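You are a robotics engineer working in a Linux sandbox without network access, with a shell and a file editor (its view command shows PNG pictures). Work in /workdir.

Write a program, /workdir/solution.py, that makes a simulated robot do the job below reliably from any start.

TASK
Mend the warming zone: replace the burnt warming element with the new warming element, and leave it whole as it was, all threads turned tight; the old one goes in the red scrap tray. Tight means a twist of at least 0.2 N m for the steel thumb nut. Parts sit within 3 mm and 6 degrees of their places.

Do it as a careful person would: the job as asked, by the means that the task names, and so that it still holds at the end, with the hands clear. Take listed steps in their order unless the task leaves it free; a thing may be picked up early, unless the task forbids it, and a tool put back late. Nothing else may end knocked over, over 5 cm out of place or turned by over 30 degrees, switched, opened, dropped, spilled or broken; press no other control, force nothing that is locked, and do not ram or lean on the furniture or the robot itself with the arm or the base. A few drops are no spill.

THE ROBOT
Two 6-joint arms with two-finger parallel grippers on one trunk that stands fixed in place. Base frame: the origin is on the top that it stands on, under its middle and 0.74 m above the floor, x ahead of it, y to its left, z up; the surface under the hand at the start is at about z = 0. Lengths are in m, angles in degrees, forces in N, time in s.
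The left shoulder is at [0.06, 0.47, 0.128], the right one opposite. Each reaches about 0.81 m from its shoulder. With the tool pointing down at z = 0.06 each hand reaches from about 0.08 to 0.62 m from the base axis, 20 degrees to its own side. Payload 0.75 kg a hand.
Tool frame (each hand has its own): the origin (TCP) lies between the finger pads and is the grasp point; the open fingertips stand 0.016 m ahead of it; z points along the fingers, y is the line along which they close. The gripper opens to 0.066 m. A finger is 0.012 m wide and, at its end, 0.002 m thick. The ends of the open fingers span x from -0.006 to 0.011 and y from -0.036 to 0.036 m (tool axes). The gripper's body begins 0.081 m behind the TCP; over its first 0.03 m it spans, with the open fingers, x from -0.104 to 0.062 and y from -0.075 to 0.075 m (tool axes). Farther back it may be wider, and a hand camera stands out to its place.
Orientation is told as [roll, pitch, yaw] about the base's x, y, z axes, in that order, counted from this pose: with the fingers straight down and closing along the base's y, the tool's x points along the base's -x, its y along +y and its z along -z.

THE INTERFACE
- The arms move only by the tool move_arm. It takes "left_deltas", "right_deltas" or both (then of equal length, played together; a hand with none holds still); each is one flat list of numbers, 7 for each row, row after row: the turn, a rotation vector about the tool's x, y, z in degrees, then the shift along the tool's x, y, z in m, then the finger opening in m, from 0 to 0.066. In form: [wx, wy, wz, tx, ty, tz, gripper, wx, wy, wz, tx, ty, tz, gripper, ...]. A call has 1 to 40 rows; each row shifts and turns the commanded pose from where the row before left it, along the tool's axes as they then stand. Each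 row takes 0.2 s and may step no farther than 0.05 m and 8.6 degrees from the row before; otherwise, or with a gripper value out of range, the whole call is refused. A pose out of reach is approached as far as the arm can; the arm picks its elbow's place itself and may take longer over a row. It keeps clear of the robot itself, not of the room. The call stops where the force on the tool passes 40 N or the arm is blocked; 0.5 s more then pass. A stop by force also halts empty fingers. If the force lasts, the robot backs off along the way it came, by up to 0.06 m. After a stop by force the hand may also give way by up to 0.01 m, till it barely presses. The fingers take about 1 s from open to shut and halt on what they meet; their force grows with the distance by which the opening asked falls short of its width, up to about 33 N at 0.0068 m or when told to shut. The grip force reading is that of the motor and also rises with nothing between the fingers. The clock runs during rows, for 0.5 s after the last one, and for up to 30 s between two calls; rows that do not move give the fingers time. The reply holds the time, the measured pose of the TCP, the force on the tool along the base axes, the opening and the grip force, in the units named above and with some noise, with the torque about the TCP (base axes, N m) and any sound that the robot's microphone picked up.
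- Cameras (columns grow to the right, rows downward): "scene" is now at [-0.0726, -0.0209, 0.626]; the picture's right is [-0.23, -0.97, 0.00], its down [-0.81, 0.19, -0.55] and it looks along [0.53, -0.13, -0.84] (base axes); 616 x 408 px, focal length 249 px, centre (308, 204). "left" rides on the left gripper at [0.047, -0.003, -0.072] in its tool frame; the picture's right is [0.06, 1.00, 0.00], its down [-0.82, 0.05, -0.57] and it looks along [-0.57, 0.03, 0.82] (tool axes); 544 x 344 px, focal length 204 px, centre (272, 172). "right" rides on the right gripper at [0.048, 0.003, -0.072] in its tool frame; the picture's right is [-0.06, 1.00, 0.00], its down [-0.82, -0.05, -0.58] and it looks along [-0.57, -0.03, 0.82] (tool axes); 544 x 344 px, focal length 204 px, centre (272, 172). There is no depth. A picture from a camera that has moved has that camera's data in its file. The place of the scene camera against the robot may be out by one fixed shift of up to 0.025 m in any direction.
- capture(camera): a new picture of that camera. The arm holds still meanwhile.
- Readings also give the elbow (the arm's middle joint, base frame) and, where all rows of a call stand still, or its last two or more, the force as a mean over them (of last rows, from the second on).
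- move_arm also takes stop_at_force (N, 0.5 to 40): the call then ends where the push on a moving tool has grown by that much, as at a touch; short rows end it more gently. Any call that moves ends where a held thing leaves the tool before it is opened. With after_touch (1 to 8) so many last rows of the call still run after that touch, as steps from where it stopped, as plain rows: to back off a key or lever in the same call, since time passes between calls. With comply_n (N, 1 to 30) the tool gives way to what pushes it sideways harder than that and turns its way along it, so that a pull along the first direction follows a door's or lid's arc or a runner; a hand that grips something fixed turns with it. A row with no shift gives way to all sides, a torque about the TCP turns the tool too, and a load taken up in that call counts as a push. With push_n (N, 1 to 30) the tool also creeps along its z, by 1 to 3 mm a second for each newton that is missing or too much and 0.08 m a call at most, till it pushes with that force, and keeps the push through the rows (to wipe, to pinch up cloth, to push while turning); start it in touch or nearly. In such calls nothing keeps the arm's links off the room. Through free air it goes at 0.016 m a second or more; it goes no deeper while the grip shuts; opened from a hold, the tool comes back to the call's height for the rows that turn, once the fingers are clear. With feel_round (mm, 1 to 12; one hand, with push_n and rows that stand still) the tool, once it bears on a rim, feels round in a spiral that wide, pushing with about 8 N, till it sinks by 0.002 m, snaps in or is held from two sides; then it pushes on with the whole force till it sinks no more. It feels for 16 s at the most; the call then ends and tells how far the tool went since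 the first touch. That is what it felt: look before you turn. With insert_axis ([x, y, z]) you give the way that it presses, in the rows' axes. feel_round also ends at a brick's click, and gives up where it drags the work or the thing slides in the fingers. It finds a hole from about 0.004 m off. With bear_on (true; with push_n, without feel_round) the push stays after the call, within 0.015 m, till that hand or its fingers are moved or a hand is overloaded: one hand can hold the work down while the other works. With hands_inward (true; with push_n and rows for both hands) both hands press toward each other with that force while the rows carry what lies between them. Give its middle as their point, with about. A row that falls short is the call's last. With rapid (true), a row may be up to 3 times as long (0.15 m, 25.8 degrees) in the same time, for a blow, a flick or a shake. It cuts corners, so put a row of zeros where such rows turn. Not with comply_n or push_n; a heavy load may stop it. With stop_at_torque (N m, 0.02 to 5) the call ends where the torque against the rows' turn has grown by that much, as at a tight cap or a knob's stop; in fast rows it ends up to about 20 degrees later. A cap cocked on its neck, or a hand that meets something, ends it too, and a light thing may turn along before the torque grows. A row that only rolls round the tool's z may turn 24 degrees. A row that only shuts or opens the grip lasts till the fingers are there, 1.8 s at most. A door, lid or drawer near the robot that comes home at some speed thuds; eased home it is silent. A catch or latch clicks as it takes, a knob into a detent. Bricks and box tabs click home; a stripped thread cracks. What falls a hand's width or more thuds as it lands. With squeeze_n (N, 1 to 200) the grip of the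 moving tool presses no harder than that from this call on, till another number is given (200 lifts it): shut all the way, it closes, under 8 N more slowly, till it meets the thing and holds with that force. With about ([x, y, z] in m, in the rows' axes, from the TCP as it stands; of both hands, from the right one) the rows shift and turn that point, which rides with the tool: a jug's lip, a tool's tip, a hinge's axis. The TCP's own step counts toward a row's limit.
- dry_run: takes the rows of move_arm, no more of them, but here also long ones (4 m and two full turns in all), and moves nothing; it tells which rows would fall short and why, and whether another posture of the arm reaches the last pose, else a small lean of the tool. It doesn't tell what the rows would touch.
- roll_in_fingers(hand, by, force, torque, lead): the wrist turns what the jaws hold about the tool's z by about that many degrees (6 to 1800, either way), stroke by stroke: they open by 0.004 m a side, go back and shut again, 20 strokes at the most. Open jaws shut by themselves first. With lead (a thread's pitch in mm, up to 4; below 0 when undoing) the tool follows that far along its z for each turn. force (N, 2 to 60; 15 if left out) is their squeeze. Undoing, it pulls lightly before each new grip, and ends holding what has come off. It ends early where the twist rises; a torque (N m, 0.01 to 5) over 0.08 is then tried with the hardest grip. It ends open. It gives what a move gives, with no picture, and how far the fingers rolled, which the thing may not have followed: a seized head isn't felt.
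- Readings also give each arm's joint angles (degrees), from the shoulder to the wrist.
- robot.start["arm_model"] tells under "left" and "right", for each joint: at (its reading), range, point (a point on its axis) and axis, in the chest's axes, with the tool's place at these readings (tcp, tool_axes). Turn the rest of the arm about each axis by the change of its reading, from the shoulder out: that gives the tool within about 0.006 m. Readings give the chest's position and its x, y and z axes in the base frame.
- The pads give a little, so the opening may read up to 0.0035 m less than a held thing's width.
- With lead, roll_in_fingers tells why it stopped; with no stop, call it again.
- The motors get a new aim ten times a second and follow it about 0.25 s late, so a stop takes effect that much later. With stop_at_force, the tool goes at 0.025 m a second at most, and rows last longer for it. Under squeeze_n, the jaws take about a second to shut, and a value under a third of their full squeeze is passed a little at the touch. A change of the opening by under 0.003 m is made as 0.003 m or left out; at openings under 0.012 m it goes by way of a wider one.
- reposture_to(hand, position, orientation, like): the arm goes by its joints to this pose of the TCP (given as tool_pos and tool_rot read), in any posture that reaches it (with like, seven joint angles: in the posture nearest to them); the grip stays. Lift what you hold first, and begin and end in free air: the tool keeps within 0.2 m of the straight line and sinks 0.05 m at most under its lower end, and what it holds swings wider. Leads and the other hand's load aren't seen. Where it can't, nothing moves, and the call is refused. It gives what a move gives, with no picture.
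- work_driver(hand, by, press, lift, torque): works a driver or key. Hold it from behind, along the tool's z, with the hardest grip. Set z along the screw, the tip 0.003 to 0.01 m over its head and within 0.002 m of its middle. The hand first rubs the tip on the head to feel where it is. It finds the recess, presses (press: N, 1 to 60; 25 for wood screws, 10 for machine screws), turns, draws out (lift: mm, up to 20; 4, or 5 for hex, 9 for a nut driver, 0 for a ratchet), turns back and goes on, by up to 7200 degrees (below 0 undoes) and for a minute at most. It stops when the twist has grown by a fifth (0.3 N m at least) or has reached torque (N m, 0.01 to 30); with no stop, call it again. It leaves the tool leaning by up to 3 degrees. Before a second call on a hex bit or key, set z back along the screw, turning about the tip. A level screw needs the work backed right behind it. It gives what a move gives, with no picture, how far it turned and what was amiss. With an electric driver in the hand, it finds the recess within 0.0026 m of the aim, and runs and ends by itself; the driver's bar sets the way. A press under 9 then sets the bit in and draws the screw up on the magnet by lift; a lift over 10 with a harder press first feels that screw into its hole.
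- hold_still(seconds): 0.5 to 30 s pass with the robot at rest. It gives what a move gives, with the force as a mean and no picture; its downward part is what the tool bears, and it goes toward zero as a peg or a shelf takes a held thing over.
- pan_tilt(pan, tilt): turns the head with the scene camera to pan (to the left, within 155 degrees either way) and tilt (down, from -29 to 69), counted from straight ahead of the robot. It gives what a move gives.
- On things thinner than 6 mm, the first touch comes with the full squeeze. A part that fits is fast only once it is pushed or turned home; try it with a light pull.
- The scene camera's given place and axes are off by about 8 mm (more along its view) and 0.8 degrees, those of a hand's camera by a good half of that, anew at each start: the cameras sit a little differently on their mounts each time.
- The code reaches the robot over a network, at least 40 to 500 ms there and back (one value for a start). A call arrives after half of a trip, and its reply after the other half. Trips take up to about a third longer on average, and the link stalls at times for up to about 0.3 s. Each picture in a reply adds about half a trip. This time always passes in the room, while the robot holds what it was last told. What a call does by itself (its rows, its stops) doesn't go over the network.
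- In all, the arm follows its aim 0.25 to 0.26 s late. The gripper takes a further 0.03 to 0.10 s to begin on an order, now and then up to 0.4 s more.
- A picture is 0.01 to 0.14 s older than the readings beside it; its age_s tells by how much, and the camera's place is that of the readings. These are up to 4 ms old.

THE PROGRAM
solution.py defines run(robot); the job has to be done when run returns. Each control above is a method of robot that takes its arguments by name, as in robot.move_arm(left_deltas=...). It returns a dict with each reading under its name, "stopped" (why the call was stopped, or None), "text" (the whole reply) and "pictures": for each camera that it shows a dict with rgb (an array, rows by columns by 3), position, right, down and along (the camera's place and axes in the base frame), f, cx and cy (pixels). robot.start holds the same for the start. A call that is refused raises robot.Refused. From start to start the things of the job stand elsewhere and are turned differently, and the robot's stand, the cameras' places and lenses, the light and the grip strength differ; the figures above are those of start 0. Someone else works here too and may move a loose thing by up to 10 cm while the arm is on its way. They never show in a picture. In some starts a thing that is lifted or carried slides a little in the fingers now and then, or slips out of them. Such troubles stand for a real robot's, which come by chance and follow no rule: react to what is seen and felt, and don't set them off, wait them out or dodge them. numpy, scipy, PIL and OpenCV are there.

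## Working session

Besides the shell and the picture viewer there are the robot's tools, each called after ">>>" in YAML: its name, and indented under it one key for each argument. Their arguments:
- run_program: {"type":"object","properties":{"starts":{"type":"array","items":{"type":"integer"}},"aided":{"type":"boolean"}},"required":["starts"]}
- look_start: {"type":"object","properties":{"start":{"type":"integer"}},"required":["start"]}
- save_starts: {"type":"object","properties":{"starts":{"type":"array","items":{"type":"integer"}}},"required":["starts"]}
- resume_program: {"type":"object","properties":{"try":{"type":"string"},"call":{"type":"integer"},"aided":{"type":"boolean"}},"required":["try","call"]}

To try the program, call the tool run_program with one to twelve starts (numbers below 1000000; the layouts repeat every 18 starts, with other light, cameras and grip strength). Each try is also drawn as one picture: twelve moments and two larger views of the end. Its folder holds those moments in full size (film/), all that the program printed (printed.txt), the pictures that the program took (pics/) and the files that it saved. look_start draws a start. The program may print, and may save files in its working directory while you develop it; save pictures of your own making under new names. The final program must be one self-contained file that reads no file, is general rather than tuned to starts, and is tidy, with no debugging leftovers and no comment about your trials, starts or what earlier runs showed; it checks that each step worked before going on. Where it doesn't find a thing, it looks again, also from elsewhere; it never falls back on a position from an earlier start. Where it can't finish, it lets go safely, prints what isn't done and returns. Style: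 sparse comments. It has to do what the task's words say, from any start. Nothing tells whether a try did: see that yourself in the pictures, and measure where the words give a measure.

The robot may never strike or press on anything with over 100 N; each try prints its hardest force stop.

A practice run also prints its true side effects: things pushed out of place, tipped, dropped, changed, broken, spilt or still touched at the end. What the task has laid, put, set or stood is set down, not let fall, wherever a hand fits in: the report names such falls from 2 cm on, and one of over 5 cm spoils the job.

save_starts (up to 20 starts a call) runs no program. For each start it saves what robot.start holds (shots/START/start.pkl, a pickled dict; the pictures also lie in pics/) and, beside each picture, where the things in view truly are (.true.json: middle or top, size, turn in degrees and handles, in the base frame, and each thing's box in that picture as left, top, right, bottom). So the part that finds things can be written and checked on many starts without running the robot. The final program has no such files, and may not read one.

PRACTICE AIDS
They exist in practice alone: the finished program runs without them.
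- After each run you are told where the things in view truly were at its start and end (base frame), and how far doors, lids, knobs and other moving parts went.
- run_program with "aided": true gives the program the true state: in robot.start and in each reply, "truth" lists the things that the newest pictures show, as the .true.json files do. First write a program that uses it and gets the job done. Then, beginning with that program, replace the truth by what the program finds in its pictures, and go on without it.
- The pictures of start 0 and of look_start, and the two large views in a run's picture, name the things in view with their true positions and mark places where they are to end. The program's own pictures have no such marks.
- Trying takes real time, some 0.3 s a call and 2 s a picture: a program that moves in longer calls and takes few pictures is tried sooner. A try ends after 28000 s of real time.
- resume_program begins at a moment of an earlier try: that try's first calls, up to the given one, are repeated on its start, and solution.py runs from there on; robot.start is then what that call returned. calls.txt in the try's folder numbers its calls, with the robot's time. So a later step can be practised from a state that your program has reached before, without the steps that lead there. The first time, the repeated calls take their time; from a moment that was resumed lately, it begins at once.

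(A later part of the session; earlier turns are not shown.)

```bash
cd /workdir && cat src/60_steps.py; cat dev/build.sh dev/trace.py dev/main.py dev/logger.py dev/sub.py dev/rerun.py
```

```text
# ---------------------------------------------------------------- the repair

class Repair(Bench):
    """The steps of the job. Each returns True once it has seen or felt that it is done, and is repeated till then.

    The nuts are only backed off, so that the clamps lift over their cheeks and swing aside on their studs.
    """

    SLACKEN, SWING, STROKE = 5.6, 90.0, 315.0
    TIGHT, FIRM, WRIST_FRICTION = 0.2, 0.4, 0.045

    def __init__(self, robot):
        super().__init__(robot)
        self.backed = {arm: 0.0 for arm in self.arms}
        self.plugged = True
        self.fitter = self.scrapper = None

    def survey(self):
        for arm in self.arms:
            arm.calibrate(self.robot.start["pictures"][arm.side])
        self.find_board()
        self.anchor(self.left)
        self.use(None)
        self.find_walls(self.overview())
        self.burnt.pose, self.limiter.pose = self.board @ ELEMENT_SEAT, self.board @ LIMITER_SEAT
        for arm in self.arms:
            self.clamps[arm].pose, self.nuts[arm].pose = (self.stud(arm) @ at(z=z) for z in (CLAMP_Z, NUT_Z))
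        return True

    def take_stock(self):
        self.use(None)
        for part, arm in ((self.new, self.left), (self.tray, self.right)):
            if not self.seek_from_head(part):
                self.find(arm, part)
        self.fitter, self.scrapper = self.nearest(self.new.pose), self.nearest(self.tray.pose)
        return True

    def offset(self, part, seat):
        """Millimetres sideways and upward, and degrees of tilt and of turn, that a part is off its seat."""
        miss = inv(seat) @ part.pose
        return np.linalg.norm(miss[:2, 3]) / MM, miss[2, 3] / MM, tilt_of(miss), abs(yaw_of(miss))

    # ---- nuts and clamps

    def come_to_stud(self, arm):
        self.use(arm)
        if len(arm.drift.seen) < 2:
            self.anchor(arm)
        above = arm.within_reach(self.stud(arm) @ hand([0, 0, 0.115], 0))
        if np.linalg.norm(gap(above, arm.pose)[:2]) > 0.04:
            arm.rise()
        arm.move(above, grip=0.04)
        return self.look(arm)

    def grip_nut(self, arm, ahead):
        """Grip the nut with the wrist placed so that it can turn by that many degrees."""
        self.nuts[arm].pose = self.stud(arm) @ at(z=NUT_Z + np.clip(self.backed[arm], 0, 6))
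        low = arm.pose[2, 3] < self.nuts[arm].pose[2, 3] + 0.03
        arm.roll(-ahead / 2 - np.degrees(arm.q[5]) * np.sign(arm.chain.axes[5, 2]))
        goal = hand(apply(self.nuts[arm].pose, [0, 0, 0.02]), heading(arm.pose))
        if not low:
            arm.settle(raised(goal, 0.02), 1.5, 1)
            self.look(arm)
        if arm.settle(goal, 0.9, 3, speed=0.03) > 3:
            raise Trouble(f"the fingers don't get round the {arm.side} nut")
        arm.jaws(0.0)
        if abs(arm.width - 0.0243) > 0.0025:
            raise Trouble(f"the fingers missed the {arm.side} nut")
        arm.relax()

    def spin(self, arm, height):
        """Run the nut up or down its stud, to so many millimetres above where it was."""
        while abs(height - self.backed[arm]) > 0.04:
            by = np.clip((height - self.backed[arm]) / PITCH * 360, -self.STROKE, self.STROKE)
            self.grip_nut(arm, by)
            went = arm.roll(by)
            arm.jaws(0.036)
            self.backed[arm] += went / 360 * PITCH
            if went / by < 0.5:
                raise Trouble(f"the {arm.side} nut doesn't turn")

    def find_clamp(self, arm, view):
        """The clamp's angle outward from its place, and its height above it."""
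        clamp, stud = self.clamps[arm], self.stud(arm)
        guesses = [at(z=CLAMP_Z)] + [at(z=CLAMP_Z + CHEEK, yaw=a * arm.sign) for a in range(-16, 130, 8)]
        fit = max((Fit(view, CLAMP, stud @ guess, spread(0.5, [0.7, 0.7, 5]), self.things(clamp), (4, 3, 2))
                   for guess in guesses), key=lambda fit: fit.support / (fit.seen + 15))
        if fit.share < 0.35:
            raise Trouble(f"the {clamp.name} isn't to be seen")
        clamp.pose = fit.pose
        return yaw_of(inv(stud) @ clamp.pose) * arm.sign, clamp.pose[2, 3] / MM - CLAMP_Z

    def swing(self, arm, angle):
        """Take the clamp by its free end and turn it about the stud, just above the cheeks."""
        clamp, stud = self.clamps[arm], self.stud(arm)
        grasp = hand([0.029, 0, 0.0185], 0)

        def held(a, lift):
            return stud @ at(z=CLAMP_Z + lift, yaw=a * arm.sign) @ grasp

        arm.rise(0.105)
        arm.move(held(yaw_of(inv(stud) @ clamp.pose) * arm.sign, 42), grip=0.044)
        now, lift = self.find_clamp(arm, self.look(arm))
        if abs(now - angle) < (20 if angle else 4.5) and (angle or lift < 2):
            return True
        arm.settle(held(now, lift + 18), 1.5, 1, speed=0.06)
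        arm.settle(held(now, lift), 0.8, 3, upright=0.8, speed=0.03)
        arm.jaws(0.0)
        if abs(arm.width - 0.021) > 0.002:
            raise Trouble(f"the fingers missed the {clamp.name}")
        grasp = inv(stud @ at(z=CLAMP_Z + lift, yaw=now * arm.sign)) @ arm.pose
        for _ in range(4):
            if lift < CHEEK + 0.5:
                lift += arm.feel(CHEEK + 1.2 - lift)
        first = now + np.clip(angle - now, -10, 10)
        arm.move(held(first, CHEEK + 1.2), spin=15)
        if abs(arm.moment[2]) < 0.3:
            arm.move(*(held(a, CHEEK + 0.8) for a in np.linspace(first, angle, 13)[1:]))
        now = yaw_of(inv(stud) @ arm.pose @ inv(grasp)) * arm.sign
        if not angle and now < 12:
            arm.settle(held(0, CHEEK), 0.7, 2)
            arm.feel(-CHEEK - 4)
        clamp.pose = stud @ at(z=CLAMP_Z + CHEEK * (now > 12), yaw=now * arm.sign)
        self.release(arm)
        return False

    def unclamp(self, arm):
        self.come_to_stud(arm)
        for more in (0, 0.3, 0.7):
            self.spin(arm, max(self.SLACKEN + more, self.backed[arm]))
            if any(self.swing(arm, self.SWING) for _ in range(3)):
                return True
        raise Trouble(f"the {arm.side} clamp doesn't swing aside")

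    def clamp(self, arm):
        self.come_to_stud(arm)
        return any(self.swing(arm, 0) for _ in range(2))

    def wind(self, arm):
        """Turn the nut in small steps till it is firm or the fingers slip; returns the twist that it took."""
        self.grip_nut(arm, -self.STROKE)
        twists, turned, stiff = [0.0, 0.0], 0.0, 0.0
        while turned < self.STROKE - 12 and stiff < 66 and min(twists[-2:]) < self.FIRM:
            step = 12 if max(twists) < 0.1 else 3 if twists[-1] < self.FIRM else 1
            arm.roll(-step)
            turned, stiff = turned + step, stiff + step * (step < 12)
            twists.append(arm.moment[2] - self.WRIST_FRICTION)
        arm.relax()
        arm.jaws(0.036)
        return sorted(twists)[-2]

    def tighten(self, arm):
        self.come_to_stud(arm)
        self.spin(arm, min(self.backed[arm], 0.2))
        twists = []
        while len(twists) < 3 and max(twists, default=0) < 0.85 * self.FIRM:
            twists.append(self.wind(arm))
        arm.rise(0.105)
        if max(twists) < self.TIGHT + 0.02:
            raise Trouble(f"the {arm.side} nut took only {max(twists):.2f} N m")
        print(f"The {arm.side} nut is tight at {max(twists):.2f} N m.")
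        return True

    # ---- the limiter

    def limiter_seated(self):
        aside, above, tilt, turn = self.offset(self.limiter, self.board @ LIMITER_SEAT)
        return aside < 3 and above < 4 and tilt < 8 and turn < 6

    def unplug_limiter(self):
        limiter, seat = self.limiter, self.board @ LIMITER_SEAT
        arm = self.nearest(seat)
        if not arm.load:
            self.find(arm, limiter)
            footprint = apply(limiter.pose, LIMITER.underside) * [1, 1, 0] + 0.005 * UP
            if clearance(self.obstacles(limiter), footprint).min() > 0:
                return True
            self.take(arm, limiter)
        if self.limiter_seated():
            start = arm.pose[2, 3]
            arm.feel(PIN + 2)
            for _ in range(8):
                if arm.pose[2, 3] - start < 0.004 and arm.force[2] > -32:
                    arm.press(4 * UP)
            self.look(arm)
            if self.offset(limiter, seat)[1] < 2.5:
                self.release(arm)
                raise Trouble("the limiter doesn't come out")
        self.plugged = False
        self.put_aside(arm)
        return False

    def enter_socket(self, arm, seat):
        for _ in range(4):
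            self.bring(arm, seat @ at(z=PIN + 3), 0.45, 3, -PIN * MM * UP)
            arm.feel(-self.offset(self.limiter, seat)[1] - 2, step=2)
            self.look(arm)
            if self.offset(self.limiter, seat)[1] > PIN - 2.5:
                arm.send([arm.command] * 4, push_n=10, feel_round=4, insert_axis=(-arm.pose[2, :3]).round(4).tolist())
                arm.command = arm.reading
                self.look(arm)
            aside, above, _, _ = self.offset(self.limiter, seat)
            if above < PIN - 2.5 and aside < 2.5:
                return
            arm.feel(6)
        raise Trouble("the limiter's pins don't find their socket")

    def plug_limiter(self):
        limiter, seat = self.limiter, self.board @ LIMITER_SEAT
        arm = self.nearest(seat)
        if not arm.load:
            self.find(arm, limiter)
            if self.plugged and self.limiter_seated():
                return True
            self.take(arm, limiter, seat)
        if not self.limiter_seated():
            self.carry(arm, seat)
            self.enter_socket(arm, seat)
        for _ in range(12):
            snapped = "snap" in arm.text
            arm.press(-3.5 * UP)
            if snapped or np.linalg.norm(arm.force) > 32:
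                break
        self.look(arm)
        self.plugged = self.offset(limiter, seat)[1] < 2
        self.release(arm)
        return False

    # ---- the elements

    def in_tray(self):
        aside, above, tilt, _ = self.offset(self.burnt, level(self.tray.pose))
        return aside < 48 and above < 12 and tilt < 7

    def tray_spot(self, arm):
        """A pose in the tray with the terminal toward a corner and room for the fingers."""
        away = frame(-0.007 * unit(inv(arm.hold)[:3, 3] * [1, 1, 0]))
        choices = [level(self.tray.pose, 0.004) @ at(yaw=a) @ away for a in (45, 135, 225, 315)]
        choices = [T for T in choices if arm.reaches(T @ inv(arm.hold))] or choices
        return min(choices, key=lambda T: abs(wrap(yaw_of(T) - yaw_of(self.burnt.pose))))

    def scrap_burnt(self):
        arm = self.scrapper
        if not arm.load:
            self.take_stock()
            self.find(arm, self.burnt)
            if self.in_tray():
                return True
            self.take(arm, self.burnt)
        spot, before = self.tray_spot(arm), self.tray.pose
        self.carry(arm, spot)
        if not self.seek_from_head(self.tray):
            raise Trouble("the scrap tray is out of sight")
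        if np.linalg.norm(gap(self.tray.pose, before)[:2]) < 0.012:
            self.set_down(arm, spot)
        return False

    def element_seated(self):
        aside, above, tilt, turn = self.offset(self.new, self.board @ ELEMENT_SEAT)
        return aside < 2.6 and turn < 5 and above + 65 * np.radians(tilt) < 4.5

    def fit_new(self):
        arm, seat = self.fitter, self.board @ ELEMENT_SEAT
        if not arm.load:
            self.find(arm, self.new)
            if self.element_seated():
                return True
            self.take(arm, self.new, seat)
        self.carry(arm, seat)
        for x, y in ((0, 0), (0, 0), (1, 0), (-0.5, 0.9), (-0.5, -0.9)):
            self.bring(arm, seat @ at(x, y, 12), 0.5, 3, np.array([-0.03, 0, 0]))
            arm.feel(-18)
            self.look(arm)
            if self.element_seated():
                break
            arm.feel(6)
        else:
            raise Trouble("the new element doesn't go into its seat")
        self.release(arm)
        return False

    # ---- the whole

    def inspect(self):
        self.find(self.fitter, self.new)
        self.find(self.nearest(self.board @ LIMITER_SEAT), self.limiter)
        self.use(None)
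        if not self.element_seated() or not self.limiter_seated():
            raise Trouble("the new element or the limiter looks out of place")
        return True

    def steps(self):
        yield "finding the warming zone", self.survey
        for arm in self.arms:
            yield f"freeing the {arm.side} clamp", partial(self.unclamp, arm)
        yield "finding the new element and the tray", self.take_stock
        yield "taking out the limiter", self.unplug_limiter
        yield "scrapping the burnt element", self.scrap_burnt
        yield "fitting the new element", self.fit_new
        yield "plugging in the limiter", self.plug_limiter
        for arm in self.arms:
            yield f"putting back the {arm.side} clamp", partial(self.clamp, arm)
            yield f"tightening the {arm.side} nut", partial(self.tighten, arm)
        yield "the last inspection", self.inspect

    def attempt(self, step):
        troubles = 0
        for _ in range(16):
            try:
                if step():
                    return True
            except (Trouble, self.robot.Refused) as trouble:
                print(f"Trouble: {trouble}.")
                troubles += 1
                if troubles > 8:
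                    break
                self.recover(unload=troubles % 2 == 0)
        return False

    def recover(self, unload):
        """Get the hands free of the work; a load is kept, or put down to be taken anew."""
        for arm in self.arms:
            with suppress(Trouble, self.robot.Refused):
                if arm.load and arm.width > 0.004:
                    if unload:
                        self.put_aside(arm)
                elif arm.pose[2, 3] < 0.115 or arm.load:
                    self.release(arm)
                    arm.rise()

    def leave(self):
        self.recover(unload=True)
        for arm in self.arms:
            with suppress(Trouble, self.robot.Refused):
                if arm.load:
                    arm.feel(-arm.pose[2, 3] / MM, step=4)
                    self.release(arm)
                arm.rest()


def run(robot):
    repair = Repair(robot)
    steps = list(repair.steps())
    while steps and repair.attempt(steps[0][1]):
        steps.pop(0)
    repair.leave()
    print("Not done: " + "; ".join(name for name, _ in steps) + "." if steps else "The warming zone is mended.")
#!/bin/bash
# build.sh [run call] : dev build with logger + trace
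cd /workdir; cat src/[1-6]*.py dev/logger.py dev/trace.py dev/main.py > solution.py
[ -n "$1" ] && echo "_RESUME=('$1',$2)" >> solution.py
python3 -c "import solution"; date
np.set_printoptions(suppress=True,precision=2,linewidth=200)
def fm(e): return np.r_[e[:3]*1e3,np.degrees(e[3:])].round(1)
def st(a,tag=''): print('  ',tag,a.side,'p',a.pose[:3,3]*1e3,'F',a.force,'M',a.moment,'w',a.width,a.stopped or '',[l for l in a.text.split('\n') if 'heard' in l])
_OFF={'burnt element':('burnt',(-8,0,15)),'new element':('new warm',(-8,0,15)),'limiter':('limiter',(-68,0,7)),'scrap tray':('tray',(0,0,15)),'left clamp':('clamp',(13.7,0,5)),'right clamp':('clamp',(13.7,0,5)),'left nut':('nut',(0,0,7.6)),'right nut':('nut',(0,0,7.6))}
def terr(job,part):
    e=[e for e in job.robot.log if e[0]=='capture'][-1][2].get('truth')
    if not e or part.pose is None: return ''
    n,o=_OFF[part.name];c=apply(part.pose,np.array(o)*MM);sh=getattr(job,'_shift',None)
    t=[t for t in e if n in t['name'] and 'centre' in t]
    if not t: return 'T-'
    b=[t for t in job.robot.start['truth'] if 'burnt' in t['name']][0];Bt=frame(np.array(b['centre'])*[1,1,0]+[.008,0,0]);W=Bt@inv(job.board)
    c=apply(W,c);t=min(t,key=lambda t:np.linalg.norm(c-t['centre']))
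    return 'err %s yaw %.0f tilt %.0f/%s'%(((c-t['centre'])*1e3).round(1),wrap(yaw_of(W@part.pose)-t['yaw']-(0 if n=='clamp' else 90),90 if n=='tray' else 360),tilt_of(part.pose),t['tilt'])
def _wrap(cls,name,after):
    f=getattr(cls,name)
    def g(self,*a,**k):
        r=f(self,*a,**k);after(self,r,*a,**k);return r
    setattr(cls,name,g)
_last={}
_search=search
def search(*a,**k):
    r=_search(*a,**k);_last['s']=_last.get('s',[])[-2:]+[r];return r
_wrap(Fit,'__init__',lambda s,r,*a,**k:_last.update(f=s))
def _p(s,*a): print('  ',s.robot.n,*a)
_wrap(Bench,'seek',lambda s,r,v,p,*a:_p(s,'seek',p.name,r,['%.2f+%.2f'%(f.share,f.likeness) for f in _last['s']],terr(s,p)))
_wrap(Bench,'track',lambda s,r,v,p,*a:_p(s,'track',p.name,'%.2f+%.2f'%(_last['f'].share,_last['f'].likeness),terr(s,p)))
_wrap(Bench,'look',lambda s,r,a:a.load and _p(s,'hold',fm(untwist(a.hold@inv(_last.setdefault(('h',a.load.name),a.hold)))),terr(s,a.load)))
_wrap(Bench,'release',lambda s,r,a:[_last.pop(k) for k in list(_last) if k[0]=='h'])
_wrap(Bench,'route',lambda s,r,a,t:_p(s,'route n',len(r),'z %.3f'%max(T[2,3] for T in r),'to',t[:3,3],round(yaw_of(t))))
_wrap(Repair,'find_clamp',lambda s,r,a,v:_p(s,'clamp %.1f z %.1f'%r,terr(s,s.clamps[a])))
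_wrap(Arm,'settle',lambda s,r,g,tol=.7,*a,**k:s.robot.note('settle',(tol,r)))
_wrap(Arm,'trim',lambda s,r,m,w:s.robot.note('trim',np.linalg.norm(w@m)*1e3))
_wrap(Arm,'locate',lambda s,r,*a:s.robot.note('locate',(r,_last['f'].share,_last['f'].support)))
Arm.robot=property(lambda s:s.call.__self__.robot)
_wrap(Bench,'find_walls',lambda s,r,v:_p(s,'walls',['%.3f'%a.chain.elbow_room for a in s.arms],'board',s.board[:2,3]*1e3))
_wrap(Arm,'read',lambda s,r,rep:s.sign>0 and [_p(s,s.side,l) for l in rep['text'].split('\n') if 'heard' in l or 'leant' in l]+[_p(s,s.side,'STOP',s.stopped)if s.stopped else 0])
_att=Repair.attempt
def _attempt(s,step):
    f=getattr(step,'func',step);print(s.robot.n,'STEP',f.__name__,[a.side for a in getattr(step,'args',[])],'t',s.robot.log[-1][2].get('t') if s.robot.log[-1][0]!='note' else '');return _att(s,step)
Repair.attempt=_attempt
_wrap(Repair,'offset',lambda s,r,p,seat:_p(s,'offset',p.name,np.round(r,1)))
_wrap(Repair,'wind',lambda s,r,a:_p(s,'wind %.2f'%r))
_wrap(Arm,'press',lambda s,r,f:_p(s,'press',s.force,'z %.1f'%(s.pose[2,3]*1e3)))
_wrap(Arm,'feel',lambda s,r,d,**k:_p(s,'feel %.1f -> %.1f'%(d,r),s.force))
import builtins as _b
_out=[]
def print(*a,**k): _out.append(' '.join(str(x) for x in a))
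_run=run
def run(robot):
    try: _run(robot)
    finally:
        open('trace.txt','w').write('\n'.join(_out)+'\n')
        _b.print('\n'.join([l[:110] for l in _out if not l.startswith(' ') and 'STEP' not in l][-7:]))
import pickle as _pk, cv2 as _cv
_RESUME=None
class Logged:
    def __init__(s,robot):
        s._r=robot;s.start=robot.start;s.Refused=robot.Refused;s.n=0;s._old=[]
        if _RESUME:
            old=[e for e in _pk.load(open(f'/workdir/runs/{_RESUME[0]}/log.pkl','rb')) if e[0]!='note'][:_RESUME[1]+1]
            for e in old:
                for v in e[2]['pictures'].values(): v['rgb']=_cv.imdecode(v['rgb'],1)
            s.start=old[0][2];s._old=old[1:]
        s.log=[('start',{},s._pack(s.start))]
    def _pack(s,r):
        r=dict(r);r['pictures']={k:{**v,'rgb':_cv.imencode('.png',v['rgb'])[1]} for k,v in r.get('pictures',{}).items()};return r
    def note(s,tag,data): s.log.append(('note',tag,data))
    def __getattr__(s,name):
        f=getattr(s._r,name)
        def g(**kw):
            s.n+=1
            if s._old:
                e=s._old.pop(0);assert e[0]==name,('replay differs',s.n,e[0],name);r=e[2]
                if not s._old: print('==== LIVE from',s.n)
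            else: r=f(**kw)
            s.log.append((name,kw,{**s._pack(r),'call':s.n}));return r
        return g
    def save(s): _pk.dump(s.log,open('log.pkl','wb'))
main=run
def run(robot):
    r=Logged(robot)
    try: main(r)
    finally: r.save()
def sub(p,a,b):
    p={'g':'10_geom','p':'20_parts','v':'30_vision','a':'40_arm','j':'50_job','s':'60_steps'}.get(p,p)
    p='/workdir/'+(p if '/' in p else 'src/'+p+'.py');s=open(p).read();assert s.count(a)==1,(p,s.count(a),a);open(p,'w').write(s.replace(a,b))
def swap(p,start,end,b):
    q={'g':'10_geom','p':'20_parts','v':'30_vision','a':'40_arm','j':'50_job','s':'60_steps'}[p];s=open(f'/workdir/src/{q}.py').read()
    i=s.index(start);j=s.index(end,i+len(start)) if end else len(s);open(f'/workdir/src/{q}.py','w').write(s[:i]+b+s[j:])
# replays a run's own solution offline and collects the hand views with believed poses
import sys,pickle,io,contextlib
def rerun(run,hook=None):
    src=open(f'/workdir/runs/{run}/solution.py').read()
    log=[e for e in pickle.load(open(f'/workdir/runs/{run}/log.pkl','rb')) if e[0]!='note']
    G={'__name__':'x'};exec(src,G);G['_RESUME']=(run,len(log)-1);views=[]
    old=G['Arm'].picture
    def pic(self,*a,**k):
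        v=old(self,*a,**k);v.call=self.robot.n;v.side=self.side;v.mount=self.mount;v.width=self.width;v.truth=self.robot.log[-1][2].get('truth');views.append(v);return v
    G['Arm'].picture=pic
    class F:
        start=None;Refused=KeyError
        def __getattr__(s,n):
            def g(**k): raise StopIteration
            return g
    if hook: hook(G)
    with contextlib.redirect_stdout(io.StringIO()):
        try: G['main'](G['Logged'](F()))
        except Exception as e: sys.stderr.write(repr(e)+"\n")
    return views
if __name__=='__main__':
    vs=rerun(sys.argv[1]);pickle.dump([{k:x for k,x in v.__dict__.items() if k!="tints"} for v in vs],open(f'/tmp/views_{sys.argv[1]}.pkl','wb'));print([(v.call,v.side[0]) for v in vs])
```

```bash
cd /workdir && ls runs/016_start5 runs/016_start5/film; tail -40 runs/016_start5/trace.txt; ls runs/016_start5/*.png
```

```text
runs/016_start5:
calls.txt
film
film.png
log.pkl
pics
printed.txt
solution.py
trace.txt

runs/016_start5/film:
00_0s.png
01_19s.png
02_29s.png
03_56s.png
04_80s.png
05_99s.png
06_125s.png
07_150s.png
08_191s.png
09_240s.png
10_256s.png
11_324s.png
   78 feel 5.1 -> 4.6 [ 0.7 -2.9 -2.8]
   86 clamp 92.5 z 3.8 err [ 0.1  0.4 -0.2] yaw 3 tilt 0/0
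86 STEP unclamp ['right'] t 
   149 clamp 0.1 z 0.4 err [-0.  -0.3  0.5] yaw -0 tilt 1/0
   158 feel 4.8 -> 3.9 [-0.6 -0.3 -4.7]
   159 feel 0.9 -> 1.7 [ -0.9   0.2 -10.7]
   167 clamp 90.1 z 4.1 err [-0.1  0.9  0.1] yaw -1 tilt 0/0
167 STEP take_stock [] t 
   170 seek new element True ['0.80+0.83', '0.74+0.72', '0.87+0.86'] err [-1.2 -0.2  0.1] yaw -1 tilt 2/0
   171 seek scrap tray True ['0.74+0.72', '0.87+0.86', '0.43+0.54'] err [ 0.3 -4.2 -1.7] yaw -1 tilt 0/0
171 STEP unplug_limiter [] t None
   173 seek limiter True ['0.43+0.54', '0.66+0.94', '0.97+0.86'] err [-0.3 -0.5  1.5] yaw 0 tilt 0/0
   177 track limiter 0.97+0.57 err [-0.1 -0.1  0.4] yaw -0 tilt 0/0
   181 track limiter 0.92+0.44 err [-0.1 -0.2 -2.1] yaw -0 tilt 1/0
   187 track limiter 0.86+0.37 err [-0.2  0.1 -1.2] yaw -0 tilt 1/0
   193 hold [-0.  0. -0.  0.  0.  0.] err [ 0.1 -0.1 -1.9] yaw -0 tilt 1/0
   193 offset limiter [ 0.4 -0.5  0.8  0.3]
   194 left heard: pop
   198 feel 10.5 -> 9.8 [-1.9 -3.3 -3.4]
   199 hold [ 0.1  0.   0.   0.  -0.3 -0. ] err [ 0.4 -0.2 -2. ] yaw 0 tilt 1/0
   199 offset limiter [0.5 9.3 0.7 0.1]
Trouble: there is no room to put the limiter down.
   199 offset limiter [0.5 9.3 0.7 0.1]
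Trouble: there is no room to put the limiter down.
   199 offset limiter [0.5 9.3 0.7 0.1]
Trouble: there is no room to put the limiter down.
   199 offset limiter [0.5 9.3 0.7 0.1]
Trouble: there is no room to put the limiter down.
   199 offset limiter [0.5 9.3 0.7 0.1]
Trouble: there is no room to put the limiter down.
   199 offset limiter [0.5 9.3 0.7 0.1]
Trouble: there is no room to put the limiter down.
   199 offset limiter [0.5 9.3 0.7 0.1]
Trouble: there is no room to put the limiter down.
   199 offset limiter [0.5 9.3 0.7 0.1]
Trouble: there is no room to put the limiter down.
   199 offset limiter [0.5 9.3 0.7 0.1]
Trouble: there is no room to put the limiter down.
   200 feel -66.6 -> -2.2 [-1.2 -2.6 10.7]
Not done: taking out the limiter; scrapping the burnt element; fitting the new element; plugging in the limiter; putting back the left clamp; tightening the left nut; putting back the right clamp; tightening the right nut; the last inspection.
runs/016_start5/film.png
```

```bash
cd /workdir && for s in 1 2 3 6; do echo == $s; grep -v "press\|feel\|hold\|offset" runs/016_start$s/trace.txt | cut -c1-150; done | head -230
```

```text
== 1
0 STEP survey [] t 0.0
   15 walls ['0.200', '0.288'] board [331.    64.24]
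15 STEP unclamp ['left'] t None
   70 clamp -0.4 z 0.3 err [-0.1  0.7  0.5] yaw -0 tilt 1/0
   88 clamp 90.4 z 4.0 err [-0.1  0.5 -0.1] yaw 0 tilt 0/0
88 STEP unclamp ['right'] t 
   148 clamp -0.1 z 0.2 err [-0.1 -0.4  0.3] yaw 0 tilt 0/0
   161 clamp 90.5 z 4.1 err [0.5 0.1 0.2] yaw -1 tilt 0/0
161 STEP take_stock [] t 
   164 seek new element True ['0.78+0.85', '0.71+0.74', '0.85+0.85'] err [-0.2 -1.1  0.7] yaw -1 tilt 0/0
   165 seek scrap tray True ['0.71+0.74', '0.85+0.85', '0.72+0.62'] err [1.6 0.8 0.1] yaw -0 tilt 0/0
165 STEP unplug_limiter [] t None
   167 seek limiter True ['0.72+0.62', '0.75+0.91', '0.91+0.86'] err [ 0.1  0.1 -0.4] yaw 0 tilt 2/0
   170 track limiter 0.98+0.67 err [-0.1 -0.2 -1.4] yaw -0 tilt 1/0
   174 track limiter 0.94+0.61 err [-0.1 -0.2 -1.5] yaw -0 tilt 1/0
   179 track limiter 0.93+0.51 err [ 0.2 -0.1 -1.4] yaw -0 tilt 1/0
   184 left heard: pop
   189 route n 23 z 0.066 to [0.39 0.26 0.01] -60
   189 route n 23 z 0.066 to [0.39 0.26 0.01] -60
   210 seek limiter True ['0.70+0.59', '0.93+0.81', '0.93+0.81'] err [-0.4 -1.1 -1.6] yaw 0 tilt 8/8
210 STEP scrap_burnt [] t 
   212 seek new element True ['0.93+0.81', '0.85+0.85', '0.85+0.85'] err [-0.1 -1.1  0.6] yaw -1 tilt 1/0
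   213 seek scrap tray True ['0.85+0.85', '0.85+0.85', '0.72+0.62'] err [ 1.8  0.6 -0.1] yaw -0 tilt 0/0
   215 seek burnt element True ['0.72+0.62', '0.50+0.48', '0.80+0.46'] err [-0.  -0.3  0.7] yaw 1 tilt 0/0
   219 track burnt element 0.69+0.36 err [-0.4 -0.3  1.1] yaw 0 tilt 1/0
   223 track burnt element 0.72+0.24 err [-0.4 -0.1  0.6] yaw 0 tilt 1/0
   229 track burnt element 0.84+0.15 err [-0.5  0.   0.5] yaw 0 tilt 1/0
   234 route n 19 z 0.042 to [ 0.32 -0.21  0.  ] 24
   243 seek scrap tray True ['0.86+0.24', '0.86+0.28', '0.62+0.52'] err [ 2.3 -0.4 -0.4] yaw -0 tilt 0/0
   254 seek new element True ['0.85+0.28', '0.86+0.86', '0.85+0.86'] err [-0.2 -1.1  0.8] yaw -1 tilt 1/0
   255 seek scrap tray True ['0.86+0.86', '0.85+0.86', '0.68+0.52'] err [ 1.6  0.6 -0.2] yaw -0 tilt 0/0
   257 seek burnt element True ['0.68+0.52', '0.86+0.62', '0.87+0.61'] err [-1.1  0.9  0.8] yaw -0 tilt 1/0
257 STEP fit_new [] t None
   260 seek new element True ['0.87+0.61', '0.85+0.90', '0.85+0.90'] err [ 0.1  0.3 -0.4] yaw -0 tilt 0/0
   263 track new element 0.84+0.62 err [0.6 0.1 0.2] yaw 0 tilt 0/0
   267 track new element 0.82+0.54 err [ 0.4 -0.1  0.4] yaw 0 tilt 1/0
   270 track new element 0.86+0.37 err [ 0.5 -0.4 -0.1] yaw 0 tilt 1/0
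   272 route n 16 z 0.042 to [0.33 0.06 0.01] 0
   305 seek new element True ['0.87+0.19', '0.74+0.62', '0.84+0.61'] err [-0.5  0.1  1.8] yaw -1 tilt 1/0
305 STEP plug_limiter [] t 
   307 seek limiter True ['0.84+0.61', '0.93+0.81', '0.93+0.81'] err [ 0.3 -1.4 -3.9] yaw 0 tilt 9/8
   310 track limiter 0.67+0.69 err [-0.8 -1.6 -0.2] yaw 1 tilt 8/8
   312 track limiter 0.64+0.57 err [ 0.7 -1.1  0.1] yaw -0 tilt 7/8
   318 track limiter 0.85+0.55 err [-0.4 -1.2  0.9] yaw 0 tilt 7/8
   323 route n 10 z 0.074 to [0.42 0.06 0.03] 0
   346 left STOP stopped in row 4 (left hand): it sank and bears again, or is held from two sides; the commanded pose is now the measured one
   352 left heard: snap
   360 seek limiter True ['0.79+0.39', '0.71+0.70', '0.86+0.74'] err [ 0.2 -0.4 -2. ] yaw 1 tilt 3/0
360 STEP clamp ['left'] t 
   364 clamp 91.0 z 3.6 err [ 0.1  0.6 -0.5] yaw 1 tilt 1/0
   382 clamp -1.6 z -0.2 err [-0.3  0.  -0.2] yaw -1 tilt 0/0
382 STEP tighten ['left'] t 
   475 wind 0.42
The left nut is tight at 0.42 N m.
476 STEP clamp ['right'] t 716.3
   482 clamp 89.9 z 3.9 err [ 0.4 -0.  -0.1] yaw 0 tilt 0/0
   502 clamp 1.3 z -0.4 err [ 0.1  0.3 -0.6] yaw -0 tilt 1/0
502 STEP tighten ['right'] t 
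   580 wind 0.41
The right nut is tight at 0.41 N m.
581 STEP inspect [] t 882.9
   585 seek new element True ['0.86+0.74', '0.35+0.36', '0.84+0.44'] err [-0.6  0.2  1.4] yaw -0 tilt 1/0
   587 seek limiter True ['0.84+0.44', '0.69+0.72', '0.83+0.73'] err [ 0.5 -0.5 -2.7] yaw 1 tilt 3/0
The warming zone is mended.
== 2
0 STEP survey [] t 0.0
   15 walls ['0.104', '0.288'] board [332.23 -30.37]
15 STEP unclamp ['left'] t None
   69 clamp -0.5 z 0.0 err [-0.  -0.6 -0. ] yaw -1 tilt 0/0
   88 clamp 89.5 z 3.8 err [ 0.3 -0.4 -0.3] yaw 1 tilt 1/0
88 STEP unclamp ['right'] t 
   148 clamp -1.3 z 0.3 err [ 0.4 -0.3  0.4] yaw 1 tilt 0/0
   166 clamp 90.0 z 4.7 err [-0.9  0.1  0.8] yaw -1 tilt 0/1
166 STEP take_stock [] t 
   169 seek new element True ['0.77+0.79', '0.76+0.70', '0.85+0.93'] err [-0.7  0.5  0.3] yaw -1 tilt 1/0
   170 seek scrap tray True ['0.76+0.70', '0.85+0.93', '0.54+0.56'] err [ 1.9 -2.7 -1.2] yaw 1 tilt 0/0
170 STEP unplug_limiter [] t None
   172 seek limiter True ['0.54+0.56', '0.67+0.85', '0.98+0.86'] err [-0.  -0.2 -0.1] yaw -0 tilt 0/0
   176 track limiter 0.95+0.58 err [-0.1 -0.   0.2] yaw -0 tilt 0/0
   180 track limiter 0.93+0.60 err [-0.2 -0.1 -1.1] yaw -0 tilt 1/0
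   186 track limiter 0.86+0.52 err [-0.  -0.1 -1. ] yaw -0 tilt 1/0
   190 left heard: pop
   195 route n 14 z 0.066 to [ 0.14 -0.04  0.01] 60
   195 route n 14 z 0.066 to [ 0.14 -0.04  0.01] 60
   216 seek limiter True ['0.94+0.70', '0.98+0.80', '0.98+0.80'] err [ 0.6  1.  -1.6] yaw 0 tilt 8/8
216 STEP scrap_burnt [] t 
   218 seek new element True ['0.98+0.80', '0.86+0.93', '0.86+0.93'] err [-1.   0.1  1.1] yaw -1 tilt 2/0
   219 seek scrap tray True ['0.86+0.93', '0.86+0.93', '0.54+0.56'] err [ 2.2 -2.8 -1.1] yaw 0 tilt 0/0
   221 seek burnt element True ['0.54+0.56', '0.53+0.55', '0.81+0.58'] err [0.1 0.  0.3] yaw 0 tilt 1/0
   225 track burnt element 0.80+0.52 err [-0.4  0.2  1.5] yaw 1 tilt 1/0
   228 track burnt element 0.79+0.49 err [-0.3  0.2  1. ] yaw 0 tilt 1/0
   233 track burnt element 0.77+0.30 err [-0.4 -0.2  0.1] yaw 0 tilt 0/0
   235 route n 18 z 0.042 to [ 0.29 -0.31  0.  ] 31
   244 seek scrap tray True ['0.76+0.34', '0.80+0.32', '0.49+0.47'] err [ 2.8 -3.1  0.2] yaw -0 tilt 0/0
   256 seek new element True ['0.79+0.32', '0.85+0.93', '0.85+0.92'] err [-1.2 -0.1  1.6] yaw -1 tilt 2/0
   257 seek scrap tray True ['0.85+0.93', '0.85+0.92', '0.49+0.47'] err [ 1.  -2.3 -1.3] yaw 1 tilt 0/0
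   259 seek burnt element True ['0.49+0.47', '0.85+0.57', '0.86+0.57'] err [ 0.5 -0.8  1.9] yaw -0 tilt 1/0
259 STEP fit_new [] t None
   262 seek new element True ['0.86+0.57', '0.97+0.64', '0.97+0.75'] err [-1.7 -0.2  0.2] yaw -0 tilt 1/0
   266 track new element 0.85+0.54 err [-1.6 -0.7  0.6] yaw 0 tilt 1/0
   269 track new element 0.81+0.39 err [-1.6 -1.1  0.5] yaw 0 tilt 1/0
   273 track new element 0.92+0.35 err [-1.3 -1.3  0.3] yaw 0 tilt 1/0
   278 route n 40 z 0.042 to [ 0.33 -0.03  0.01] 0
   280 route n 39 z 0.042 to [ 0.33 -0.03  0.01] 0
   315 seek new element True ['0.92+0.19', '0.87+0.61', '0.95+0.60'] err [0.2 0.7 1. ] yaw -0 tilt 0/0
315 STEP plug_limiter [] t 
   318 seek limiter True ['0.95+0.60', '0.98+0.80', '0.98+0.80'] err [ 0.5  1.2 -1.7] yaw 0 tilt 9/8
   322 track limiter 0.98+0.71 err [ 0.2  0.3 -0.3] yaw 0 tilt 8/8
   326 track limiter 0.95+0.66 err [0.1 0.2 0.1] yaw 0 tilt 8/8
   332 track limiter 0.93+0.54 err [ 0.3  0.6 -0.4] yaw 0 tilt 9/8
   337 route n 14 z 0.066 to [ 0.42 -0.03  0.03] 0
   370 left heard: snap
   378 seek limiter True ['0.80+0.38', '0.69+0.76', '0.95+0.69'] err [-0.  -0.2 -0.2] yaw 0 tilt 1/0
378 STEP clamp ['left'] t 
   383 clamp 90.6 z 3.6 err [ 0.7 -0.6 -0.5] yaw 2 tilt 0/0
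   407 clamp -1.0 z 0.3 err [0.5 0.2 0.4] yaw 0 tilt 0/0
407 STEP tighten ['left'] t 
   488 wind 0.42
The left nut is tight at 0.42 N m.
489 STEP clamp ['right'] t 717.2
   495 clamp 89.7 z 4.6 err [-0.7  0.1  0.6] yaw -1 tilt 0/1
   512 clamp -0.8 z 0.5 err [-0.2 -0.5  0.6] yaw 1 tilt 0/0
512 STEP tighten ['right'] t 
   584 wind 0.41
The right nut is tight at 0.41 N m.
585 STEP inspect [] t 865.9
   589 seek new element True ['0.95+0.69', '0.88+0.41', '0.94+0.43'] err [0.2 0.8 1. ] yaw -0 tilt 0/0
   592 seek limiter True ['0.94+0.43', '0.79+0.01', '0.93+0.69'] err [-0.  -0.5  0. ] yaw -0 tilt 1/0
The warming zone is mended.
== 3
0 STEP survey [] t 0.0
   15 walls ['0.196', '0.288'] board [334.01  55.76]
15 STEP unclamp ['left'] t None
   67 clamp -0.2 z 0.0 err [-0.1 -0.6 -0.1] yaw -0 tilt 0/0
   87 clamp 88.9 z 3.5 err [ 0.4 -0.4 -0.6] yaw -0 tilt 0/0
87 STEP unclamp ['right'] t 
   154 clamp -0.2 z 0.2 err [-0.2 -0.3  0.3] yaw 0 tilt 0/0
   172 clamp 88.2 z 4.1 err [ 0.4 -0.3  0.1] yaw 2 tilt 0/0
172 STEP take_stock [] t 
   175 seek new element True ['0.73+0.83', '0.77+0.72', '0.78+0.90'] err [-2.4 -2.4  4.2] yaw 1 tilt 0/0
   176 seek scrap tray True ['0.77+0.72', '0.78+0.90', '0.47+0.58'] err [-1.6  3.5 -0.8] yaw 1 tilt 0/0
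176 STEP unplug_limiter [] t None
   178 seek limiter True ['0.47+0.58', '0.73+0.56', '0.90+0.92'] err [ 0.1 -0.4 -1.7] yaw 0 tilt 2/0
   182 track limiter 0.98+0.67 err [ 0.1 -0.2 -2.4] yaw 0 tilt 2/0
   186 track limiter 0.95+0.61 err [ 0.2  0.1 -2.7] yaw -0 tilt 2/0
   190 track limiter 0.93+0.51 err [ 0.4  0.2 -2.4] yaw -0 tilt 1/0
   196 left heard: pop
   201 route n 23 z 0.066 to [0.39 0.26 0.01] -60
   201 route n 23 z 0.066 to [0.39 0.26 0.01] -60
   220 seek limiter True ['0.81+0.48', '0.84+0.81', '0.84+0.81'] err [ 0.6 -1.1 -3.9] yaw 1 tilt 9/8
220 STEP scrap_burnt [] t 
   222 seek new element True ['0.84+0.81', '0.77+0.90', '0.78+0.90'] err [-3.2 -3.3  5.8] yaw 1 tilt 1/0
   223 seek scrap tray True ['0.77+0.90', '0.78+0.90', '0.47+0.59'] err [-1.7  3.5 -0.8] yaw 1 tilt 0/0
   225 seek burnt element True ['0.47+0.59', '0.50+0.48', '0.75+0.44'] err [ 0.1 -0.3  0.4] yaw 1 tilt 1/0
   229 track burnt element 0.74+0.35 err [-0.4 -0.2  1. ] yaw 0 tilt 1/0
   233 track burnt element 0.81+0.20 err [-0.4 -0.   0.5] yaw 0 tilt 1/0
   239 track burnt element 0.90+0.13 err [-0.5 -0.2  0.4] yaw 0 tilt 1/0
   243 route n 21 z 0.042 to [ 0.34 -0.25  0.  ] -13
   252 seek scrap tray True ['0.92+0.23', '0.89+0.28', '0.47+0.46'] err [ 1.5 -2.  -0.6] yaw 1 tilt 0/0
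   265 seek new element True ['0.88+0.28', '0.77+0.90', '0.78+0.90'] err [-3.5 -3.7  6.4] yaw 1 tilt 1/0
   266 seek scrap tray True ['0.77+0.90', '0.78+0.90', '0.44+0.47'] err [-2.5  3.4 -1. ] yaw 1 tilt 0/0
   268 seek burnt element True ['0.44+0.47', '0.85+0.70', '0.85+0.70'] err [-0.9  0.7  0. ] yaw 0 tilt 1/0
268 STEP fit_new [] t None
   271 seek new element True ['0.85+0.70', '0.94+0.91', '0.94+0.91'] err [0. 1. 1.] yaw -0 tilt 0/0
   274 track new element 0.81+0.64 err [0.4 0.6 0.5] yaw 0 tilt 0/0
   276 track new element 0.77+0.51 err [0.7 0.9 0.6] yaw 0 tilt 0/0
   279 track new element 0.90+0.35 err [1.1 0.6 0.2] yaw -0 tilt 1/0
   283 route n 36 z 0.042 to [0.33 0.06 0.01] 0
   312 seek new element True ['0.91+0.19', '0.80+0.43', '0.94+0.59'] err [0.1 0.4 1.2] yaw -0 tilt 1/0
312 STEP plug_limiter [] t 
   314 seek limiter True ['0.94+0.59', '0.86+0.82', '0.86+0.82'] err [ 1.3 -1.4 -5.8] yaw 1 tilt 10/8
   317 track limiter 0.73+0.69 err [ 0.9 -0.2 -0.8] yaw 0 tilt 9/8
   321 track limiter 0.77+0.61 err [ 1.  -0.5 -0.3] yaw 0 tilt 8/8
   326 track limiter 0.91+0.47 err [ 0.5 -0.2  0.6] yaw 1 tilt 8/8
   331 route n 11 z 0.074 to [0.42 0.06 0.03] 0
   354 left heard: snap
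   354 left STOP stopped in row 4 (left hand): it sank and bears again, or is held from two sides; the commanded pose is now the measured one
   363 seek limiter True ['0.85+0.36', '0.67+0.48', '0.84+0.76'] err [ 0.2 -0.3 -1.9] yaw 0 tilt 2/0
363 STEP clamp ['left'] t 
   367 clamp 89.2 z 3.8 err [ 0.1 -0.4 -0.4] yaw 0 tilt 1/0
   385 clamp -0.9 z 0.1 err [-0.4  0.1  0.1] yaw 0 tilt 0/0
385 STEP tighten ['left'] t 
   471 wind 0.40
The left nut is tight at 0.40 N m.
472 STEP clamp ['right'] t 756.5
   478 clamp 88.7 z 4.3 err [ 0.  -0.3  0.3] yaw 1 tilt 0/0
   497 clamp 0.8 z -0.3 err [-0.2 -0.1 -0.3] yaw 0 tilt 0/0
497 STEP tighten ['right'] t 
   581 wind 0.42
The right nut is tight at 0.42 N m.
582 STEP inspect [] t 933.7
   586 seek new element True ['0.84+0.76', '0.35+0.37', '0.90+0.42'] err [0.1 0.4 1.3] yaw -0 tilt 1/0
   588 seek limiter True ['0.90+0.42', '0.73+0.60', '0.83+0.76'] err [-0.  -0.1 -1.1] yaw 0 tilt 2/0
The warming zone is mended.
== 6
0 STEP survey [] t 0.0
   15 walls ['0.112', '0.288'] board [339.29 -25.43]
15 STEP unclamp ['left'] t None
   68 clamp -0.5 z 0.1 err [-0.2  0.2  0.1] yaw -0 tilt 0/0
   86 clamp 92.4 z 4.2 err [ 0.3 -0.3  0.2] yaw 1 tilt 0/0
86 STEP unclamp ['right'] t 
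   153 clamp 0.1 z 0.3 err [-0.  -0.5  0.5] yaw -0 tilt 1/0
   168 clamp 90.4 z 4.7 err [-0.7 -0.   0.9] yaw -0 tilt 1/2
168 STEP take_stock [] t 
   171 seek new element True ['0.79+0.85', '0.75+0.72', '0.80+0.88'] err [-2.  -0.5  1.9] yaw 0 tilt 0/0
   172 seek scrap tray True ['0.75+0.72', '0.80+0.88', '0.56+0.54'] err [ 1.9 -2.1 -2. ] yaw -0 tilt 1/0
172 STEP unplug_limiter [] t None
   174 seek limiter True ['0.56+0.54', '0.69+0.93', '0.98+0.89'] err [ 0.1 -0.1 -0.6] yaw -0 tilt 0/0
   178 track limiter 0.94+0.56 err [-0.1 -0.1 -0.7] yaw -0 tilt 1/0
   182 track limiter 0.93+0.46 err [ 0.2 -0.1 -1.1] yaw -0 tilt 1/0
   186 track limiter 0.81+0.36 err [ 0.4 -0.1 -2.4] yaw -0 tilt 2/0
   192 left heard: pop
   197 route n 14 z 0.066 to [ 0.16 -0.02  0.01] 60
   197 route n 14 z 0.066 to [ 0.16 -0.02  0.01] 60
   217 seek limiter True ['0.94+0.62', '0.96+0.76', '0.96+0.76'] err [ 1.  -0.2 -2.6] yaw -0 tilt 8/8
217 STEP scrap_burnt [] t 
   219 seek new element True ['0.96+0.76', '0.79+0.88', '0.80+0.88'] err [-2.2 -0.6  2.2] yaw 0 tilt 0/0
   220 seek scrap tray True ['0.79+0.88', '0.80+0.88', '0.57+0.54'] err [ 2. -2. -2.] yaw -0 tilt 1/0
   222 seek burnt element True ['0.57+0.54', '0.53+0.49', '0.81+0.55'] err [ 0.1 -0.   0.5] yaw 0 tilt 0/0
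   226 track burnt element 0.85+0.48 err [-0.3  0.   1.1] yaw 0 tilt 1/0
   230 track burnt element 0.83+0.34 err [-0.4 -0.   0.9] yaw 0 tilt 0/0
   233 track burnt element 0.84+0.23 err [-0.5 -0.2  0.1] yaw 0 tilt 1/0
   238 route n 22 z 0.042 to [ 0.32 -0.38  0.  ] -37
   247 seek scrap tray True ['0.92+0.25', '0.94+0.28', '0.45+0.47'] err [ 2.  -3.2 -0.4] yaw -0 tilt 0/0
   261 seek new element True ['0.95+0.28', '0.79+0.88', '0.79+0.88'] err [-2.4 -0.7  2.4] yaw 0 tilt 0/0
   262 seek scrap tray True ['0.79+0.88', '0.79+0.88', '0.52+0.42'] err [ 2.  -1.3 -2.2] yaw -0 tilt 1/0
   264 seek burnt element True ['0.52+0.42', '0.79+0.54', '0.90+0.61'] err [-0.8  0.1  2.9] yaw -0 tilt 1/0
264 STEP fit_new [] t None
   267 seek new element True ['0.90+0.61', '0.90+0.88', '0.90+0.88'] err [-0.2  0.7  1.5] yaw 1 tilt 1/0
```

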